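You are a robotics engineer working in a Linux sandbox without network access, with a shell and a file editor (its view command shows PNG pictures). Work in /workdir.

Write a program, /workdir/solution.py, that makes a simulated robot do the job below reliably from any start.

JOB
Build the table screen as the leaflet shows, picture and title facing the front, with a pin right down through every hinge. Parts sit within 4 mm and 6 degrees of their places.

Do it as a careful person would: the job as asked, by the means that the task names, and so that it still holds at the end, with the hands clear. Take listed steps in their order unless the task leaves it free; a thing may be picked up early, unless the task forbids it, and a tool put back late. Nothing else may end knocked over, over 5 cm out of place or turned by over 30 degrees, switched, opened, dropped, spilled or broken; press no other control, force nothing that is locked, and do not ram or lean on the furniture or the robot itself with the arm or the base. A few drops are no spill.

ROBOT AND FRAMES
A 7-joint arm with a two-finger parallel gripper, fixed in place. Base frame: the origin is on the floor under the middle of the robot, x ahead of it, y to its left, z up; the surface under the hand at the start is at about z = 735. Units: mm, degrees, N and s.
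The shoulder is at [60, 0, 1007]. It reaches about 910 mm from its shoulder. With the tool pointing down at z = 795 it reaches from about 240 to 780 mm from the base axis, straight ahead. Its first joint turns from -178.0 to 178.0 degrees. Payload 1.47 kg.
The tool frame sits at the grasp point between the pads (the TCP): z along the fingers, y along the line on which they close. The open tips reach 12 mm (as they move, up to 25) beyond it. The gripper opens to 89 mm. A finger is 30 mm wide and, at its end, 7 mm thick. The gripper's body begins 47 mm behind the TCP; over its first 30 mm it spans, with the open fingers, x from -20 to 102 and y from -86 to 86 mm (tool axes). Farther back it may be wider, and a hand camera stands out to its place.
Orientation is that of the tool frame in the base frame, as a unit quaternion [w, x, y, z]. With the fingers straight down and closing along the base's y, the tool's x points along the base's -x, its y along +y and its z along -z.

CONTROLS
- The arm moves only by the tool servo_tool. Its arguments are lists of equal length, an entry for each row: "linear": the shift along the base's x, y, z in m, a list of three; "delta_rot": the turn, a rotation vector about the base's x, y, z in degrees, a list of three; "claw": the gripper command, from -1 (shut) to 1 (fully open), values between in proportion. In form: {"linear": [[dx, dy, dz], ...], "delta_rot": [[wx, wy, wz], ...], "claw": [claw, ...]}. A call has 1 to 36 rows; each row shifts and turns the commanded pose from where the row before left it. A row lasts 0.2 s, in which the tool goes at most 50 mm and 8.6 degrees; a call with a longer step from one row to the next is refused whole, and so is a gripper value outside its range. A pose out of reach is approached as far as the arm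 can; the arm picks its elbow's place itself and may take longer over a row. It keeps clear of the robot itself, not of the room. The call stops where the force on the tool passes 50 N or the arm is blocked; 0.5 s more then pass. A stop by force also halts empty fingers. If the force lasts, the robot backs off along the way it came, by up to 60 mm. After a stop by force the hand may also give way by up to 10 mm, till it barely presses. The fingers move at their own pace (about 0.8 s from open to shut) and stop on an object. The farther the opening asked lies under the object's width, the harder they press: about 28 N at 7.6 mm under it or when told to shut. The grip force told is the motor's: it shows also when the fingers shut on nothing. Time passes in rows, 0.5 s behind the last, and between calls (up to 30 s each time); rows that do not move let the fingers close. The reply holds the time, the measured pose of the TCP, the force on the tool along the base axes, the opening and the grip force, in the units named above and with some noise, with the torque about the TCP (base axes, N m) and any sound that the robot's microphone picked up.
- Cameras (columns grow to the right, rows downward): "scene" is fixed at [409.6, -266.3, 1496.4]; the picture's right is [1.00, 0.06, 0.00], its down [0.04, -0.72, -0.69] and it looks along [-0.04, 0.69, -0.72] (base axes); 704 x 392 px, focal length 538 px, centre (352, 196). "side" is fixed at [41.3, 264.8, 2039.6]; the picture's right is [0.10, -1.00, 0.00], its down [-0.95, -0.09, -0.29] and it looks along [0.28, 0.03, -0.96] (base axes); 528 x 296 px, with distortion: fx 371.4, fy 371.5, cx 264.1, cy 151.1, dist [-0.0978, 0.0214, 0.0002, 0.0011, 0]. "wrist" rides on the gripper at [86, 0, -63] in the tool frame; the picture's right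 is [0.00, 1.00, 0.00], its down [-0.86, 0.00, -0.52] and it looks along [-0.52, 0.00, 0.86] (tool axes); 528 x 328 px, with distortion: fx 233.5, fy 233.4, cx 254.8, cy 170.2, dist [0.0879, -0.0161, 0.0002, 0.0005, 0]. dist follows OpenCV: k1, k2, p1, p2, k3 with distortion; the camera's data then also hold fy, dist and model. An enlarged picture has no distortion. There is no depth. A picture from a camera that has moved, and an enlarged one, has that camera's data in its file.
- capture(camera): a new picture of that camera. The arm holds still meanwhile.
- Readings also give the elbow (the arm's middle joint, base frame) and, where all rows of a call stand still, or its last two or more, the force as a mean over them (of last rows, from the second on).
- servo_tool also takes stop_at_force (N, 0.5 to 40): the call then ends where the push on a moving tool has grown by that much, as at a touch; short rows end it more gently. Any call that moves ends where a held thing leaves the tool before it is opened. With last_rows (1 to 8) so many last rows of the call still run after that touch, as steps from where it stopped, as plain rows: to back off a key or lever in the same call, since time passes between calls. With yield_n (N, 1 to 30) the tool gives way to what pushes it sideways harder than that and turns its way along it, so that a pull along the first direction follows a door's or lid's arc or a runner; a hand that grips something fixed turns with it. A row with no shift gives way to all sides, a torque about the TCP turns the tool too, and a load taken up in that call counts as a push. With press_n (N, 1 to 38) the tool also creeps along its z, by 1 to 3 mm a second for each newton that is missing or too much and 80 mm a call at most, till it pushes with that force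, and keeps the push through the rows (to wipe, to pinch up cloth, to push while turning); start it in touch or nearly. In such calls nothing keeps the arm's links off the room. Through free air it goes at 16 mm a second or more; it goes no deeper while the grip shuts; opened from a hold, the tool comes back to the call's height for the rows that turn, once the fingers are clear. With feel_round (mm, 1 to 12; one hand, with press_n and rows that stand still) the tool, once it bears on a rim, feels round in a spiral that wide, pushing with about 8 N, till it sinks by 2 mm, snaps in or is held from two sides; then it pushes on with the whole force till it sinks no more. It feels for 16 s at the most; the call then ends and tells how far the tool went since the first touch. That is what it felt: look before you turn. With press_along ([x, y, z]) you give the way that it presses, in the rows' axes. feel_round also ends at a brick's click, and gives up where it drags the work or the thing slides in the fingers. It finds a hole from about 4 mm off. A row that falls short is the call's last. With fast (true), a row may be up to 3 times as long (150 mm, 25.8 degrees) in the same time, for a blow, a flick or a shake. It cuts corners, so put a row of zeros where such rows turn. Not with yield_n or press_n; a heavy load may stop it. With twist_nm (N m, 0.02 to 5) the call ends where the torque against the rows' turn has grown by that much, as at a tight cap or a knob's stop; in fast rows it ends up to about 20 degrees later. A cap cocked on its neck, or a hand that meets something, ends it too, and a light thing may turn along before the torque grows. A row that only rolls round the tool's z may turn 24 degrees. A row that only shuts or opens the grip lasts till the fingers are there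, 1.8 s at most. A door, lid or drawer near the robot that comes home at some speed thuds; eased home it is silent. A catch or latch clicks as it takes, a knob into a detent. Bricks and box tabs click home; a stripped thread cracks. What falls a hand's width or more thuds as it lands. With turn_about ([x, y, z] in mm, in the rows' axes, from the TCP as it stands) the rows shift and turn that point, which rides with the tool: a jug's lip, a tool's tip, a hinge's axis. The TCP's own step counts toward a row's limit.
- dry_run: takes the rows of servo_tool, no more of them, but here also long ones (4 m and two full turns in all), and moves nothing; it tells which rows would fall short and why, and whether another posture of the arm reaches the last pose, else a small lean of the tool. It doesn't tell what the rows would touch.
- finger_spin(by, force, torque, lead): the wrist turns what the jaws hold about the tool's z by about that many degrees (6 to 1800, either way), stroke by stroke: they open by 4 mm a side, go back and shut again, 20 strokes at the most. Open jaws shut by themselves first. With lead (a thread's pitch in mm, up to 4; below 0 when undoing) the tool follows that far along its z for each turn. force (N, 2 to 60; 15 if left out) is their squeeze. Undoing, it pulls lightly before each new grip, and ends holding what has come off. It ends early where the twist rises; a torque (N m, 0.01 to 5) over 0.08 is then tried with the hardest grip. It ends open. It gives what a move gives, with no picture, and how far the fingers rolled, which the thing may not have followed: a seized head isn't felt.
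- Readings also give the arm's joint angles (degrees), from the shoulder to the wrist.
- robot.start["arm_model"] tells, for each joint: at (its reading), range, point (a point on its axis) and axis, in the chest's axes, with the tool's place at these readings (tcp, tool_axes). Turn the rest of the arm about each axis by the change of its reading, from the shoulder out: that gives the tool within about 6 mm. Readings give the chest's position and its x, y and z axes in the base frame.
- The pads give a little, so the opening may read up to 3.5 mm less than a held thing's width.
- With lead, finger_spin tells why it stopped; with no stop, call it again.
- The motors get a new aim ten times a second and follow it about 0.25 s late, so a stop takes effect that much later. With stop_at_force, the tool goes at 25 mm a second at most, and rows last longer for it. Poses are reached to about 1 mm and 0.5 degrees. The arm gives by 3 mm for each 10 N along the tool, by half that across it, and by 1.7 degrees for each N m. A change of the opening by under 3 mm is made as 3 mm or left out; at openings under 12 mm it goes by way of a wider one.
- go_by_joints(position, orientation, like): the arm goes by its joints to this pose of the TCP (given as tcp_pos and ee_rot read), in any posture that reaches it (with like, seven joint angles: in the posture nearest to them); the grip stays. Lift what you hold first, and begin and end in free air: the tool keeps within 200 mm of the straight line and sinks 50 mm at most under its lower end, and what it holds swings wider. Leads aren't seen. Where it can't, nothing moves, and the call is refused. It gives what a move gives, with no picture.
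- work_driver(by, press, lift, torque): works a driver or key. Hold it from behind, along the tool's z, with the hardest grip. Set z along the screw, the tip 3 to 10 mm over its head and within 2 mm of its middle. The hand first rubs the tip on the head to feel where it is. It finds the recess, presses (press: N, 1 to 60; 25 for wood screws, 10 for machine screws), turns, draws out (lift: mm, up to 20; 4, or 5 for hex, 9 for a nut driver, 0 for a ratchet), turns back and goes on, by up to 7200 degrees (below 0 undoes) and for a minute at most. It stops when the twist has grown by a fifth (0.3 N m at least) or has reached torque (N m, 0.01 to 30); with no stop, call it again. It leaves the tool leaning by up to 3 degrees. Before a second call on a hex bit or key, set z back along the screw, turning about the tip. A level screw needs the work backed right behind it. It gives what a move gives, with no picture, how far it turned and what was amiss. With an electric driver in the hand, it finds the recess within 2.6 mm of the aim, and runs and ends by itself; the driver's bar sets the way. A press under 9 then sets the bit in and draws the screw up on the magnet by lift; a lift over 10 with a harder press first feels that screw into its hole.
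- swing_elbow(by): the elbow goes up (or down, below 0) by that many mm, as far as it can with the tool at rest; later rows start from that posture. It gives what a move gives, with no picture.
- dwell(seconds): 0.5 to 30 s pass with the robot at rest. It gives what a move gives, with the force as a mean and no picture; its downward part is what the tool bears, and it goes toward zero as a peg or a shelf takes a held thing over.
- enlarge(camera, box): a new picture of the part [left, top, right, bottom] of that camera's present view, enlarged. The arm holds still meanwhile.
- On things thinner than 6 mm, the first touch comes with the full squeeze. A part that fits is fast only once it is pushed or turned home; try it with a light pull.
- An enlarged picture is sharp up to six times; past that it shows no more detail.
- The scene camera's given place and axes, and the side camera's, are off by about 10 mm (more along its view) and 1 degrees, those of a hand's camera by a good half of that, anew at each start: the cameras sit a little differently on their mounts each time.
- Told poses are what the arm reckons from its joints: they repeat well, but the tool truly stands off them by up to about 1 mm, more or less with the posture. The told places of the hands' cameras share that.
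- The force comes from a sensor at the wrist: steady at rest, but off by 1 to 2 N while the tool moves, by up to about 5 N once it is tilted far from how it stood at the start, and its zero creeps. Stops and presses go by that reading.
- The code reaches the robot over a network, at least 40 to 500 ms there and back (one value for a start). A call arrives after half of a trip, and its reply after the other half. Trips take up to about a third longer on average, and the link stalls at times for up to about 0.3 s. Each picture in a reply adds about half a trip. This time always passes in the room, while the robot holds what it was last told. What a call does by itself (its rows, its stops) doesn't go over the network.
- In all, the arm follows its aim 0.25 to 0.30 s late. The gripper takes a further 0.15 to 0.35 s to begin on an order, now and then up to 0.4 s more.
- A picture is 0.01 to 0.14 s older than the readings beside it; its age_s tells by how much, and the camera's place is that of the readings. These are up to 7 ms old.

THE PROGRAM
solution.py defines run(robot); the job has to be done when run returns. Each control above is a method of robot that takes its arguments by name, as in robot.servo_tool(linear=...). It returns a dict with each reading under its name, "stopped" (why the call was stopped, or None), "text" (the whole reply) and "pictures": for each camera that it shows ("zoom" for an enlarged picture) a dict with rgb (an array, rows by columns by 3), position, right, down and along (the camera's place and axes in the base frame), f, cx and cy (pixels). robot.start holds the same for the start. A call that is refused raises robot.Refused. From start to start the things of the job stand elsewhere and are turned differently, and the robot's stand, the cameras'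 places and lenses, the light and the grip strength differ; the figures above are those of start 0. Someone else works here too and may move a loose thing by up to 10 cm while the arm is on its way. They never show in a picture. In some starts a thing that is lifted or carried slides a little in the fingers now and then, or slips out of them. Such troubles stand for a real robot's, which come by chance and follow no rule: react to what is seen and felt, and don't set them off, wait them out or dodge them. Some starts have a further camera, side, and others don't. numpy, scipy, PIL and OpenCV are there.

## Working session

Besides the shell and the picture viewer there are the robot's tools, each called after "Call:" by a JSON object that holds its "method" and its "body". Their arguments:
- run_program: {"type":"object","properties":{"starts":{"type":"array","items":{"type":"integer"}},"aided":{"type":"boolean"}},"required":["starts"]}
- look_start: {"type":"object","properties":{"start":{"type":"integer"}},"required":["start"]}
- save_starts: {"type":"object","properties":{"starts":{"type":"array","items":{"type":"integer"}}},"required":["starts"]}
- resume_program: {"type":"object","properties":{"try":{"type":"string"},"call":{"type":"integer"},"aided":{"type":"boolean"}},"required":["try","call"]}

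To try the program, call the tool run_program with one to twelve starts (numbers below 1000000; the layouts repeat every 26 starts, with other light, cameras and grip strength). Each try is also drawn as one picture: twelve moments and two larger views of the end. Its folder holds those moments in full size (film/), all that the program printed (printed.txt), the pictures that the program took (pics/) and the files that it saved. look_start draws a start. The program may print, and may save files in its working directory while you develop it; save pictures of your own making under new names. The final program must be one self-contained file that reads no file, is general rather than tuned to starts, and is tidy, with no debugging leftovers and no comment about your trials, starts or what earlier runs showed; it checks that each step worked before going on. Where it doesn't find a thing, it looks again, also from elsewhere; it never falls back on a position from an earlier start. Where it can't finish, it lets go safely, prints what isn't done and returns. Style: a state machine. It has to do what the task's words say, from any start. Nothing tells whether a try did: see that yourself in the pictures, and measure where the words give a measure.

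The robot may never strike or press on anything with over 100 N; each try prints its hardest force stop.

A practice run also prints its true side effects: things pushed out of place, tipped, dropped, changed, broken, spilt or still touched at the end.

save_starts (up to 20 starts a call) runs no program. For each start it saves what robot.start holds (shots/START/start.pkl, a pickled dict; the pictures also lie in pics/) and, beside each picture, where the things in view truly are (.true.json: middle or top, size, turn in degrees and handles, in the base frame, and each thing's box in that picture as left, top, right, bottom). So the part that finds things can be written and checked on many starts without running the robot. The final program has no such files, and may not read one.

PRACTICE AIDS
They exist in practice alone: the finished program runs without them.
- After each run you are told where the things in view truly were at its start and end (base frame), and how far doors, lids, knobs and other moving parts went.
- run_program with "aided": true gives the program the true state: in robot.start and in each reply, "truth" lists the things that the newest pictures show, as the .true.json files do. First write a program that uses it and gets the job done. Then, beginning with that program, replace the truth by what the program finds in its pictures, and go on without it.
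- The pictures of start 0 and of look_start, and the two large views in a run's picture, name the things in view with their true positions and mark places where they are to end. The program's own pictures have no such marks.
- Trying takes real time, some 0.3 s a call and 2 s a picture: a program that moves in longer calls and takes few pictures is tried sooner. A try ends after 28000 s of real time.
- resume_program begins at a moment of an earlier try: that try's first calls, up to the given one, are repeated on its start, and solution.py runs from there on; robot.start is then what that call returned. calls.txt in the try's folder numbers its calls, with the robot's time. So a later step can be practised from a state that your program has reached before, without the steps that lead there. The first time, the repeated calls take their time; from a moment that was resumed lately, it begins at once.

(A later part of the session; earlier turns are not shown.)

View /workdir/tmp/a.png

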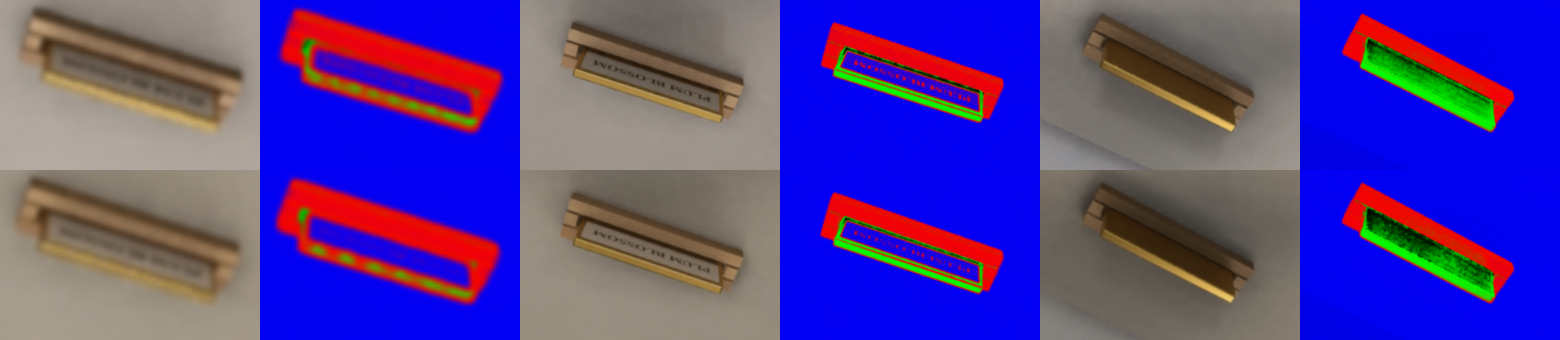

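```bash
cd /workdir && wc -l src/*.py && cat src/10_geometry.py src/20_shapes.py
```

```text
   80 src/10_geometry.py
  132 src/20_shapes.py
  253 src/30_vision.py
  119 src/40_arm.py
   72 src/50_parts.py
  331 src/60_job.py
  987 total
"""Builds the table screen: six leaves into the plinth, five hinge pins, the title plate.

Lengths are in mm and angles in degrees.  Every part has a frame with x along its width,
y toward its back and z up.  The hand camera is calibrated on the plinth, and all places
come from fitting the parts' shapes to its pictures.
"""
from dataclasses import dataclass, field

import cv2
import numpy as np
from scipy.optimize import least_squares
from scipy.spatial.transform import Rotation

EX, EY, EZ = np.eye(3)


# ---------------------------------------------------------------- geometry

def turn(vector):
    return Rotation.from_rotvec(np.asarray(vector, float), degrees=True).as_matrix()


def turn_vector(matrix):
    return Rotation.from_matrix(matrix).as_rotvec(degrees=True)


def unit(v):
    return v / np.maximum(np.linalg.norm(v, axis=-1, keepdims=True), 1e-9)


def heading(v):
    return float(np.degrees(np.arctan2(v[1], v[0])))


def toward(angle):
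    return turn(angle * EZ) @ EX


def wrap(angle):
    return (angle + 180) % 360 - 180


def grid(*axes):
    return np.stack(np.meshgrid(*axes, indexing="ij"), -1).reshape(-1, len(axes)).astype(float)


def span(reach, step):
    return np.arange(-round(reach / step), round(reach / step) + 1) * float(step)


class Pose:
    """A rigid placement.  Calling it maps points out of its own frame."""

    def __init__(self, p=(0, 0, 0), R=np.eye(3)):
        self.p, self.R = np.array(p, float), np.array(R, float)

    def __call__(self, points):
        return np.asarray(points, float) @ self.R.T + self.p

    def __matmul__(self, other):
        return Pose(self(other.p), self.R @ other.R)

    def inverse(self):
        return Pose(-self.R.T @ self.p, self.R.T)

    def shifted(self, by):
        return Pose(self.p + by, self.R)

    def nudged(self, step, pivot=np.zeros(3)):
        """Shifted by step[:3] and turned by step[3:] about pivot, all in its own frame."""
        R = turn(step[3:])
        return self @ Pose(step[:3] + pivot - R @ pivot, R)

    @property
    def yaw(self):
        return heading(self.R[:, 0])

    @property
    def tilt(self):
        return float(np.degrees(np.arccos(np.clip(self.R[2, 2], -1, 1))))
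# ---------------------------------------------------------------- the parts

COLOURS = ("purple", "blue", "teal", "green", "orange", "red")   # the leaflet's order, from the left

# Hue of each material as (log R/G, log B/G), with the slate of the plinth as grey.
HUES = {
    "purple": [(0.25, 0.39), (0.22, 0.18)], "blue": [(-0.15, 0.41), (-0.02, 0.3)],
    "teal": [(-0.45, -0.03), (-0.25, -0.09)], "green": [(-0.42, -0.53), (-0.25, -0.5)],
    "orange": [(0.55, -0.56), (0.62, -0.94)], "red": [(0.75, -0.16), (0.5, -0.15)],
    "brass": [(0.25, -0.86), (0.22, -0.7)], "wood": [(0.24, -0.39), (0.3, -0.45)],
    "grey": [(0.05, -0.11), (0.0, 0.02)],
}

# The plinth's frame lies in the plane of the sockets' rims; the other frames are at the
# foot of a leaf or of the title, and under the head of a pin.
BOARD_LEVEL = -30.0
SOCKET_DEPTH, TITLE_SOCKET_DEPTH = 12.0, 7.0
LEAF_HEIGHT, KNUCKLE_X, KNUCKLE_SPLIT = 112.0, 28.0, 62.0
PIN_SHAFT, PIN_HEAD, PIN_RACK_HEIGHT = 79.0, 13.0, 82.0
SOCKETS = [Pose(((i - 2.5) * 50.75, 12, 0), turn((25 if i % 2 else -25) * EZ)) for i in range(6)]
TITLE_SOCKET = Pose((0, -33, -5))
LEAF_SEATS = [socket.shifted(-SOCKET_DEPTH * EZ) for socket in SOCKETS]
PIN_SEATS = [Pose(seat((-KNUCKLE_X, 0, LEAF_HEIGHT))) for seat in LEAF_SEATS[1:]]
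TITLE_SEAT = TITLE_SOCKET.shifted(-TITLE_SOCKET_DEPTH * EZ)


@dataclass
class Piece:
    """A convex set of points whose outline shows as a fall of `signal`; without one it only hides others."""
    points: np.ndarray
    signal: object
    facing: np.ndarray = None   # given for a flat mark, which shows from that side only


@dataclass
class Probe:
    """Points at which `signal` is high (weight above 0) or low (below 0)."""
    points: np.ndarray
    signal: str
    weight: float
    facing: np.ndarray = None


@dataclass
class Shape:
    pieces: list
    probes: list
    middle: np.ndarray
    radius: float
    flat: bool = False          # hard to tell when seen edge on


def rod(x, *profile):
    """A body of revolution about the upright through (x, 0), from (radius, z) pairs."""
    a = np.radians(np.arange(0, 360, 10))
    return np.vstack([np.c_[x + r * np.cos(a), r * np.sin(a), np.full(len(a), z)] for r, z in profile])


def border(half_x, half_y, step):
    """Points round a level rectangle."""
    xs, ys = (np.linspace(-h, h, max(2, int(2 * h / step) + 1)) for h in (half_x, half_y))
    return np.vstack([grid(xs, [-half_y, half_y], [0]), grid([-half_x, half_x], ys, [0])])


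def plinth_shape():
    rims = [(socket, 17.1, 5.64) for socket in SOCKETS] + [(TITLE_SOCKET, 33.1, 5.1)]
    slab = -13 * EZ
    return Shape(
        [Piece(at(grid([-x, x], [-y, y], [0])), "light", EZ) for at, x, y in rims],
        [Probe(border(178, 54, 25) + slab, "light", 1), Probe(border(163, 41, 25) + slab, "light", -1),
         Probe(np.vstack([at(border(x - 1, y - 1, 8)) for at, x, y in rims]), "light", 1),
         Probe(np.vstack([at(border(x + 5, y + 5, 10)) for at, x, y in rims[:6]]), "light", -1)],
        np.zeros(3), 180)


def leaf_shape(colour):
    metal = ("brass", "grey")
    pieces = [Piece(grid([-22.9, 22.9], [-2.5, 2.5], [13, LEAF_HEIGHT]), metal),
              Piece(grid([-21, 21], [-4, 4], [0, 13]), None)]
    ring = np.vstack([grid([-26, 26], [0], np.linspace(20, 105, 6)), grid([-15, 0, 15], [0], [6, 118])])
    probes = [Probe(ring, colour, -1)]
    for side in (-1, 1):
        pieces.append(Piece(grid([-21.2, 21.2], [2.5 * side], [15.5, 110]), (colour, "brass"), side * EY))
        probes.append(Probe(grid([-18, 0, 18], [2.5 * side], np.linspace(20, 105, 6)), colour, 1, side * EY))
    upper, lower = (KNUCKLE_SPLIT + 1, LEAF_HEIGHT), (13, KNUCKLE_SPLIT)
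    for x, (low, top), spare, there in ((-KNUCKLE_X, upper, lower, colour != COLOURS[0]),
                                        (KNUCKLE_X, lower, upper, colour != COLOURS[-1])):
        if there:
            pieces += [Piece(rod(x, (3.9, low), (3.9, top)), metal), Piece(rod(x, (2.1, top - 1.1)), "dark", EZ)]
        probes += [Probe(grid([x * 1.04], [0], np.linspace(low + 6, top - 6, 5)), "brass", 0.2 if there else -0.1),
                   Probe(grid([x * 1.04], [0], np.linspace(spare[0] + 12, spare[1] - 12, 4)), "brass", -0.1)]
    return Shape(pieces, probes, 62 * EZ, 62, flat=True)


def held_leaf_shape(colour):
    """What tells the place of a leaf that is seen edge on from its right: its lower end, bore and upper corner."""
    glint = np.vstack([grid([22], [-2.4, 2.4], [LEAF_HEIGHT + 0.15]), grid([23.1], [-2.4, 2.4], [LEAF_HEIGHT - 0.65])])
    pieces = [Piece(glint, "light", unit(EX + EZ))]
    if colour == COLOURS[-1]:
        pieces += [Piece(grid([20, 22.9], [-2.5, 2.5], [13, 20]), ("brass", "grey")),
                   Piece(grid([0, 22.9], [-2.6, 2.6], [19, 100]), None)]
    else:
        pieces += [Piece(rod(KNUCKLE_X, (3.9, 13), (3.9, 16)), ("brass", "grey")),
                   Piece(rod(KNUCKLE_X, (4, 18), (4, KNUCKLE_SPLIT)), None),
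                   Piece(rod(KNUCKLE_X, (2.1, KNUCKLE_SPLIT - 1.1)), "dark", EZ)]
    return Shape(pieces, [], 62 * EZ, 62)


def pin_shape():
    head = rod(0, (7.4, 0), (7.4, 8), (6.9, 10.6), (5.9, 12.3), (3, PIN_HEAD))
    return Shape(
        [Piece(head, ("brass", "grey"))],
        [Probe(rod(0, (5, 3), (5, 9))[::4], "brass", 1), Probe(rod(0, (14, 6))[::2], "brass", -1)],
        6 * EZ, 12)


def title_shape():
    label = grid(np.linspace(-24, 24, 7), [-1.9], [14, 19])
    top = grid(np.linspace(-28, 28, 15), [0], [24.8])
    ring = np.vstack([grid(np.linspace(-27, 27, 9), [3], [30]), grid([-34, 34], [0], [20, 23, 26])])
    return Shape(
        [Piece(grid([-29.7, 29.7], [-1.9, 1.9], [9, 24.8]), ("brass", "grey")),
         Piece(grid([-31, 31], [-3, 3], [0, 9]), None),
         Piece(grid([-28, 28], [-1.9], [8.5, 23.5]), ("grey", "brass"), -EY)],
        [Probe(top, "brass", 0.7), Probe(ring, "brass", -1),
         Probe(label, "grey", 0.4, -EY), Probe(label * (1, -1, 1), "brass", 0.4, EY)],
        16 * EZ, 34, flat=True)


PLINTH, PIN, TITLE = plinth_shape(), pin_shape(), title_shape()
SLAB = Shape([], [Probe(border(158, 33, 25), "shade", 1), Probe(grid(span(175, 25), [-62, 62], [0]), "shade", -1),
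                  Probe(grid([-188, 188], span(40, 20), [0]), "shade", -0.5)], np.zeros(3), 180)
```

```bash
cd /workdir && cat src/30_vision.py
```

```text
# ---------------------------------------------------------------- vision

def told_pose(picture):
    axes = np.array([picture["right"], picture["down"], picture["along"]], float).T
    return Pose(picture["position"], Rotation.from_matrix(axes).as_matrix())


def finger_reach(gap):
    """How far the finger tips stand beyond the TCP at this opening."""
    return float(np.interp(gap, (30, 60, 89), (25, 20, 12)))


class Camera:
    """What is known of a camera: its pose on its carrier and the hue that grey has in it."""

    def __init__(self, mount):
        self.mount, self.grey = mount, np.zeros(2)


class View:
    """One picture.  `carrier` is the pose of what the camera is mounted on."""

    def __init__(self, picture, camera, carrier=Pose()):
        self.camera, self.carrier = camera, carrier
        self.f, self.centre = picture["f"], np.array([picture["cx"], picture["cy"]], float)
        rgb = np.ascontiguousarray(picture["rgb"])
        if picture.get("dist") is not None:
            matrix = np.array([[self.f, 0, self.centre[0]], [0, self.f, self.centre[1]], [0, 0, 1]])
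            maps = cv2.initUndistortRectifyMap(matrix, np.array(picture["dist"], float), None, matrix,
                                               rgb.shape[1::-1], cv2.CV_32FC1)
            rgb = cv2.remap(rgb, *maps, cv2.INTER_LINEAR, borderMode=cv2.BORDER_REPLICATE)
        self.rgb = cv2.GaussianBlur(rgb.astype(np.float32), (0, 0), 0.8) + 5
        self.maps = {}
        self.clear = np.zeros(rgb.shape[:2], np.uint8)
        self.clear[2:-2, 2:-2] = 1

    @property
    def pose(self):
        return self.carrier @ self.camera.mount

    def project(self, points, pose=None):
        pose = pose or self.pose
        q = (points - pose.p) @ pose.R
        return q[..., :2] / np.maximum(q[..., 2:], 5) * self.f + self.centre

    def on_level(self, pixels, z):
        """Where the rays through these pixels meet the level z."""
        rays = np.c_[(pixels - self.centre) / self.f, np.ones(len(pixels))] @ self.pose.R.T
        return self.pose.p + rays * ((z - self.pose.p[2]) / np.minimum(rays[:, 2], -0.05))[:, None]

    def paint(self, image, points, value):
        hull = cv2.convexHull(self.project(points).clip(-3e4, 3e4).round().astype(np.int32))
        cv2.fillConvexPoly(image, hull, value)

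    def hide(self, points):
        self.paint(self.clear, points, 0)

    def hide_shape(self, shape, pose):
        for piece in shape.pieces:
            if piece.facing is None:
                self.hide(pose(piece.points))

    def hide_fingers(self, gap):
        for side in (-1, 1):
            for back, outer in ((-0.5, 9), (13, 17), (30, 30)):
                self.hide(self.carrier(grid([-15.5, 15.5], side * (gap / 2 + np.array([0.3, outer])),
                                            [-30, finger_reach(gap) - back])))

    def read(self, image, pixels):
        x = np.clip(pixels[..., 0] + 0.5, 0, image.shape[1] - 1).astype(np.intp)
        y = np.clip(pixels[..., 1] + 0.5, 0, image.shape[0] - 1).astype(np.intp)
        return image[y, x]

    def hue(self):
        return np.log(self.rgb[..., ::2] / self.rgb[..., 1:2]) - self.camera.grey.astype(np.float32)

    def map(self, signal):
        """An image of brightness, of a material's share, or of the hue between two materials."""
        if signal not in self.maps:
            if signal in ("light", "dark", "shade"):
                light = np.log(0.6 * self.rgb[..., 0] + 0.4 * self.rgb[..., 1])
                below = np.percentile(light, 75) - light
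                self.maps.update(light=light, dark=-light, shade=np.clip(below / 0.3 - 1.2, 0, 1))
            elif signal in HUES:
                hue = self.hue()
                gaps = np.array([np.minimum(*(((hue - np.float32(h)) ** 2).sum(-1) for h in hues))
                                 for hues in HUES.values()])
                shares = np.exp((gaps.min(0) - gaps) / 0.025)
                self.maps.update(zip(HUES, shares / shares.sum(0)))
            else:
                way = np.subtract(HUES[signal[0]][0], HUES[signal[1]][0])
                self.maps[signal] = self.hue() @ np.float32(way / (way @ way))
        return self.maps[signal]


def likeness(shape, views, places, axes):
    """How well the pictures agree with the shape at each of many poses; about 1 at best."""
    total, weight = np.zeros(len(places)), np.full(len(places), 0.1)
    axes = np.broadcast_to(axes, (len(places), 3, 3))
    for view in views:
        sight = np.einsum("ni,nij->nj", unit(view.pose.p - places - axes @ shape.middle), axes)
        score, shown = 0, 1
        for probe in shape.probes:
            pixels = view.project(places[:, None] + probe.points @ axes.transpose(0, 2, 1))
            clear = view.read(view.clear, pixels)
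            count = clear.sum(1, dtype=float)
            mean = (view.read(view.map(probe.signal), pixels) * clear).sum(1) / np.maximum(count, 1)
            score = score + probe.weight * mean * (1 if probe.facing is None else sight @ probe.facing > 0)
            if abs(probe.weight) >= 0.7:
                shown = np.minimum(shown, count / len(probe.points))
        trust = np.clip(2.5 * shown - 1, 0, 1) * (np.clip(4 * abs(sight[:, 1]) - 0.2, 0, 1) if shape.flat else 1)
        total, weight = total + trust * score, weight + trust
    return total / weight


def candidates(shape, views, spots, attitudes, count, apart):
    """The best distinct (likeness, pose) pairs with the shape's middle at one of `spots`."""
    if not len(spots):
        return []
    scores = np.array([likeness(shape, views, spots - R @ shape.middle, R) for R in attitudes])
    best, found = scores.max(0), []
    while len(found) < count and best.max() > 0.1:
        k = best.argmax()
        R = attitudes[scores[:, k].argmax()]
        found.append((best[k], Pose(spots[k] - R @ shape.middle, R)))
        best[np.linalg.norm(spots - spots[k], axis=1) < apart] = 0
    return found


def settle(shape, views, pose, spread):
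    """Climbs to the likest pose nearby.  `spread` is the doubt in the shape's six freedoms."""
    random = np.random.default_rng(0)
    spread = np.array(spread, float) + 1e-3
    mean, cover = np.zeros(6), np.diag(spread ** 2)
    for _ in range(9):
        steps = random.multivariate_normal(mean, cover, 700)
        axes = pose.R @ turn(steps[:, 3:])
        scores = likeness(shape, views, pose(shape.middle + steps[:, :3]) - axes @ shape.middle, axes)
        best = steps[np.argsort(scores - 0.002 * ((steps / spread) ** 2).sum(1))[-50:]]
        mean, cover = best.mean(0), 0.2 * cover + 0.8 * np.cov(best.T)
    pose = pose.nudged(mean, shape.middle)
    return float(likeness(shape, views, pose.p[None], pose.R)[0]), pose


def outline(piece, pose, view):
    """Points of the piece, in its own frame, along its outline, with the outward normals in the picture."""
    pixels = view.project(pose(piece.points))
    a = cv2.convexHull(pixels.astype(np.float32), returnPoints=False)[:, 0]
    b = np.roll(a, -1)
    sides = pixels[b] - pixels[a]
    ends = np.r_[0, np.cumsum(np.linalg.norm(sides, axis=1))]
    count = int(np.clip(ends[-1] / 4, 24, 120))
    at = np.interp((np.arange(count) + 0.5) / count * ends[-1], ends, np.arange(len(ends)))
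    k, share = at.astype(int), at[:, None] % 1
    return piece.points[a[k]] * (1 - share) + piece.points[b[k]] * share, unit(sides[k, ::-1] * (1, -1))


@dataclass
class Edges:
    """Points of a shape with the places and normals of the edges found for them in one view."""
    view: View
    points: np.ndarray
    pixels: np.ndarray
    normals: np.ndarray
    sought: int

    def misses(self, pose, camera=None):
        return ((self.view.project(pose(self.points), camera) - self.pixels) * self.normals).sum(1)


def along_lines(image, pixels, normals, steps):
    lines = (pixels[:, None] + steps[:, None] * normals[:, None]).astype(np.float32)
    return cv2.remap(image, lines, None, cv2.INTER_LINEAR, borderMode=cv2.BORDER_REPLICATE)


def sharpened(view, pixels, normals):
    """Moves edge points to where the colour changes fastest between what lies on either side."""
    steps = span(3, 0.5)
    colours = along_lines(view.rgb, pixels, normals, steps)
    change = np.gradient(np.einsum("nsc,nc->ns", colours, colours[:, -1] - colours[:, 0]), axis=1)
    weights = np.maximum(change, 0) ** 3 * np.exp(-steps ** 2 / 8)
    return pixels + normals * (weights @ steps / (weights.sum(1) + 1e-6))[:, None]


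def find_edges(shape, pose, view, reach):
    """Looks for the shape's edges up to `reach` mm from where the pose puts them."""
    solid = np.zeros_like(view.clear)
    for piece in shape.pieces:
        if piece.facing is None:
            view.paint(solid, pose(piece.points), 1)
    eye, rows, sought = pose.inverse()(view.pose.p), [np.zeros((0, 7))], 0
    for piece in shape.pieces:
        sight = eye - piece.points.mean(0)
        if piece.signal is None or (piece.facing is not None and unit(sight) @ piece.facing < 0.1):
            continue
        points, normals = outline(piece, pose, view)
        pixels = view.project(pose(points))
        shown = view.read(view.clear, pixels + 2 * normals) & view.read(view.clear, pixels)
        if piece.facing is None:
            shown &= 1 - view.read(solid, pixels + 3 * normals)
        steps = span(reach * view.f / np.linalg.norm(sight) + 1.5, 0.75)
        fall = -np.gradient(along_lines(view.map(piece.signal), pixels, normals, steps), steps, axis=1)
        fall *= along_lines(view.clear, pixels, normals, steps) * (1 - 0.5 * (steps / steps[-1]) ** 2)
        pixels = sharpened(view, pixels + steps[fall.argmax(1), None] * normals, normals)
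        rows.append(np.c_[points, pixels, normals][(shown > 0) & (fall.max(1) > 0.04)])
        sought += int(shown.sum())
    rows = np.vstack(rows)
    return Edges(view, rows[:, :3], rows[:, 3:5], rows[:, 5:], sought)


def softened(misses):
    """Residuals whose squares grow only slowly beyond a pixel, so that stray edges do no harm."""
    return np.sign(misses) * np.sqrt(np.log1p(misses ** 2))


def fit(shape, views, pose, spread, reaches=(3, 1.5, 0.8), pivot=np.zeros(3)):
    """Aligns the shape's edges with the pictures.  Gives the share of edges that agree, and the pose."""
    spread, step = np.array(spread, float), np.zeros(6)
    for reach in reaches:
        found = [find_edges(shape, pose.nudged(step, pivot), view, reach) for view in views]
        scale = max(1.0, reach)

        def residuals(x):
            at = pose.nudged(x, pivot)
            return np.concatenate([softened(edges.misses(at) / scale) for edges in found] + [x / spread])
        step = least_squares(residuals, step, x_scale=spread, max_nfev=25).x
    pose = pose.nudged(step, pivot)
    agreeing = sum((abs(edges.misses(pose)) < 1.5).sum() for edges in found)
    return agreeing / max(20, sum(edges.sought for edges in found)), pose


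def calibrate(camera, sightings):
    """Finds the camera's true mount and the plinth's pose from (view, apparent pose) pairs."""
    told, first = camera.mount, sightings[0][1]
    start, x = Pose(first.p, turn(first.yaw * EZ)), np.zeros(10)
    found = [find_edges(PLINTH, pose, view, 0.8) for view, pose in sightings]

    def poses(x):
        return told.nudged(x[:6]), start.nudged(np.r_[x[6:9], 0, 0, x[9]])

    def misses(x):
        mount, plinth = poses(x)
        return np.concatenate([edges.misses(plinth, edges.view.carrier @ mount) for edges in found])
    for scale in (30, 3, 1, 1):
        x = least_squares(lambda x: np.r_[softened(misses(x) / scale), x[:3] / 50, x[3:6] / 5], x).x
        camera.mount, plinth = poses(x)
        if scale < 30:
            found = [find_edges(PLINTH, plinth, view, 0.8) for view, _ in sightings]
    slate = plinth(grid(span(140, 4), [-20, -15, 34, 39], [-13]))
    hues = [view.read(view.hue(), view.project(slate))[view.read(view.clear, view.project(slate)) > 0]
            for view, _ in sightings]
    camera.grey = camera.grey + np.median(np.vstack(hues), axis=0)
    return (abs(misses(x)) < 1.5).sum() / sum(edges.sought for edges in found), plinth
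```

```bash
cd /workdir && cat src/40_arm.py src/50_parts.py
```

```text
# ---------------------------------------------------------------- the arm

DOWN = np.diag([1.0, -1.0, -1.0])
SHOULDER = np.array([60.0, 0.0, 1007.0])
FULL_GAP = 88.8


class Trouble(Exception):
    """A step did not go as planned."""


def tool_axes(yaw, lean=0.0):
    """Fingers down with the camera on the side `yaw`; the hand leans toward that side by `lean`."""
    return turn(yaw * EZ) @ DOWN @ turn(-lean * EY)


def tool_yaw(R):
    _, _, z, w = Rotation.from_matrix(R @ DOWN).as_quat()
    return wrap(2 * np.degrees(np.arctan2(z, w)))


def in_reach(pose):
    wrist = pose((0, 0, -246.8)) - SHOULDER
    return np.hypot(np.hypot(*wrist[:2]) - 76, wrist[2]) < 638


def drawn_in(pose):
    """The pose, brought toward the robot as far as it takes to reach it."""
    for _ in range(100):
        if in_reach(pose):
            break
        pose = pose.shifted(-4 * toward(heading(pose.p - SHOULDER)))
    return pose


def at_level(pose, z):
    return pose.shifted(max(0.0, z - pose.p[2]) * EZ)


class Arm:
    def __init__(self, robot):
        self.robot = robot
        self.note(robot.start)
        self.aim, self.opening = self.pose, FULL_GAP
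        self.lens = robot.start["pictures"]["wrist"]
        self.told_mount = self.pose.inverse() @ told_pose(self.lens)
        self.camera = Camera(self.told_mount)

    def note(self, reply):
        w, x, y, z = reply["ee_rot"]
        self.pose = Pose(reply["tcp_pos"], Rotation.from_quat([x, y, z, w]).as_matrix())
        self.gap, self.roll = reply["finger_gap"], reply["joint angles"][6]
        return reply

    def rows(self, shifts, turns, **options):
        claw = [float(np.clip(2 * self.opening / FULL_GAP - 1, -1, 1))] * len(shifts)
        return self.note(self.robot.servo_tool(linear=(np.array(shifts) / 1000).tolist(),
                                               delta_rot=np.array(turns).tolist(), claw=claw, **options))["stopped"]

    def grip(self, opening, rest=2):
        self.opening = opening
        self.rows(np.zeros((rest, 3)), np.zeros((rest, 3)))

    def move(self, target, step=40.0, touch=None, spin=None):
        """Goes straight to the pose.  With `touch` (N) it ends at a contact, and tells whether it met one."""
        start, first, last = self.aim, tool_yaw(self.aim.R), tool_yaw(target.R)
        spin = wrap(last - first) if spin is None else spin
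        leans = [turn_vector(tool_axes(yaw).T @ pose.R) for yaw, pose in ((first, start), (last, target))]
        size = max(np.linalg.norm(target.p - start.p) / step, (abs(spin) + np.linalg.norm(leans[1] - leans[0])) / 8)
        share = np.linspace(0, 1, int(size if touch else 1.5 * size) + 2)
        if not touch:
            share = np.r_[share ** 2 * (3 - 2 * share), 1]
        axes = [tool_axes(first + spin * s) @ turn(leans[0] + s * (leans[1] - leans[0])) for s in share]
        shifts = np.outer(np.diff(share), target.p - start.p)
        turns = [turn_vector(b @ a.T) for a, b in zip(axes, axes[1:])]
        for k in range(0, len(shifts), 36):
            stopped = self.rows(shifts[k:k + 36], turns[k:k + 36], **({"stop_at_force": touch} if touch else {}))
            if stopped:
                self.aim = self.pose
                if touch:
                    return True
                raise Trouble(stopped)
        off, twist = self.pose.p - target.p, turn_vector(self.pose.R @ target.R.T)
        if np.linalg.norm(off) > 5 or np.linalg.norm(twist) > 2.5:
            self.aim = self.pose
            raise Trouble("the arm fell short of its aim")
        self.aim = target if touch else Pose(target.p + off / 2, turn(twist / 2) @ target.R)
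        return False

    def rise(self, level, step=40.0):
        if self.aim.p[2] < level - 2:
            self.move(drawn_in(at_level(self.aim, level)), step)

    def travel(self, target, level, step=40.0, bound_for=None):
        """Goes to above the pose at a safe level, turning the way that keeps the wrist in its range."""
        self.rise(level, step)
        above = drawn_in(at_level(target, level))
        now = heading(self.aim.p - SHOULDER) - self.roll
        now += wrap(tool_yaw(self.aim.R) - now)
        middle = heading((above.p if bound_for is None else (above.p + bound_for) / 2) - SHOULDER)
        self.move(above, step, spin=middle + wrap(tool_yaw(above.R) - middle) - now)

    def stance(self, point, yaw, lean, distance):
        """The tool's pose from which the hand camera looks at the point."""
        R = tool_axes(yaw, lean)
        return Pose(point - R @ self.camera.mount((0, 0, distance)), R)

    def look(self, point, radius, fingers=True):
        """A picture from the hand, enlarged to what lies within `radius` of the point."""
        q = (self.pose @ self.camera.mount).inverse()(point)
        size = np.array(self.lens["rgb"].shape[1::-1]) / 2
        half = size * np.clip(self.lens["f"] * radius / max(q[2], 1) / size[1], 1 / 5, 1)
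        centre = np.clip(q[:2] / max(q[2], 1) * self.lens["f"] + (self.lens["cx"], self.lens["cy"]), half, 2 * size - half)
        box = np.r_[centre - half, centre + half].round().astype(int).tolist()
        picture = self.robot.enlarge(camera="wrist", box=box)["pictures"]["zoom"]
        view = View(picture, self.camera, Pose(self.pose.p, told_pose(picture).R @ self.told_mount.R.T))
        if fingers:
            view.hide_fingers(self.gap)
        return view
# ---------------------------------------------------------------- how each kind of part is handled

class Part:
    """One step of the leaflet.  The class values say how that kind of part is found, held and put in."""

    def __init__(self, name, seat):
        self.name, self.seat = name, seat
        self.placed, self.tries = False, 0
        self.pose = self.grip = None    # where it was last seen; its pose in the tool's frame


class Leaf(Part):
    thickness, opening, foot, depth, clearance = 5.0, 30.0, 0.0, SOCKET_DEPTH, 25.0
    stands_at, yaws = 0.0, np.arange(0, 360, 15)
    sight, in_hand = -35.0, ((14, 0, 24), 42)
    leans = (0, -5, 5, -10, 10, -15, 15, -20, 20, -25, 25)
    aside = np.array([7, 10, 0])
    free = (3, 3, 0.2, 3, 0.3, 3)
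    loose = (3, 0.7, 4, 0.3, 2, 0.4)
    slides = (0, 3, 6, 9, 12, 15, 18, 21)
    probes = ((0, 0), (0, 0), (2, 0), (-2, 0), (0, 1.8), (0, -1.8), (4, 0))

    def __init__(self, index):
        super().__init__(COLOURS[index] + " leaf", LEAF_SEATS[index])
        self.material = COLOURS[index]
        self.shape, self.held_shape = leaf_shape(self.material), held_leaf_shape(self.material)

    @staticmethod
    def grasp(lean):
        return Pose((0, 0, LEAF_HEIGHT - 8), tool_axes(0, lean))


class Pin(Part):
    thickness, opening, foot, depth, clearance = 15.0, 32.0, PIN_SHAFT, PIN_SHAFT, 20.0
    stands_at, yaws = PIN_RACK_HEIGHT, (0,)
    sight, in_hand = 0.0, ((0, 0, 60), 48)
    leans = (0,)
    aside = np.zeros(3)
    free = (3, 3, 0.1, 0.01, 0.01, 0.01)
    loose = (1.5, 0.7, 4, 0.01, 0.01, 0.01)
    slides = (0, 3, 6, 9)
    probes = ((0, 0), (0, 0), (2.5, 0), (-2.5, 0), (5, 0), (-5, 0))
    material, shape, held_shape = "brass", PIN, PIN

    def __init__(self, index):
        super().__init__(f"pin {index + 1}", PIN_SEATS[index])
        self.index = index

    @staticmethod
    def grasp(lean):
        return Pose((0, 0, 26.5), tool_axes(0, lean))


class Title(Part):
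    thickness, opening, foot, depth, clearance = 60.0, 76.0, 0.0, TITLE_SOCKET_DEPTH, 14.0
    stands_at, yaws = 0.0, np.arange(0, 360, 10)
    sight, in_hand = -60.0, ((0, 0, 22), 32)
    leans = (15,)
    aside = -6 * EY
    free = (3, 3, 0.2, 1, 0.2, 3)
    loose = (0.7, 2, 3, 3, 0.4, 0.4)
    slides = (0, 2.5, 5, 7.5, 10)
    probes = ((0, 0), (0, 0), (0, 1.8), (0, -1.8), (2, 0), (-2, 0))
    material, shape, held_shape = "brass", TITLE, TITLE

    def __init__(self):
        super().__init__("title plate", TITLE_SEAT)

    @staticmethod
    def grasp(lean):
        R = tool_axes(-90, lean)
        return Pose(14.5 * EZ - 20 * R[:, 2], R)
```

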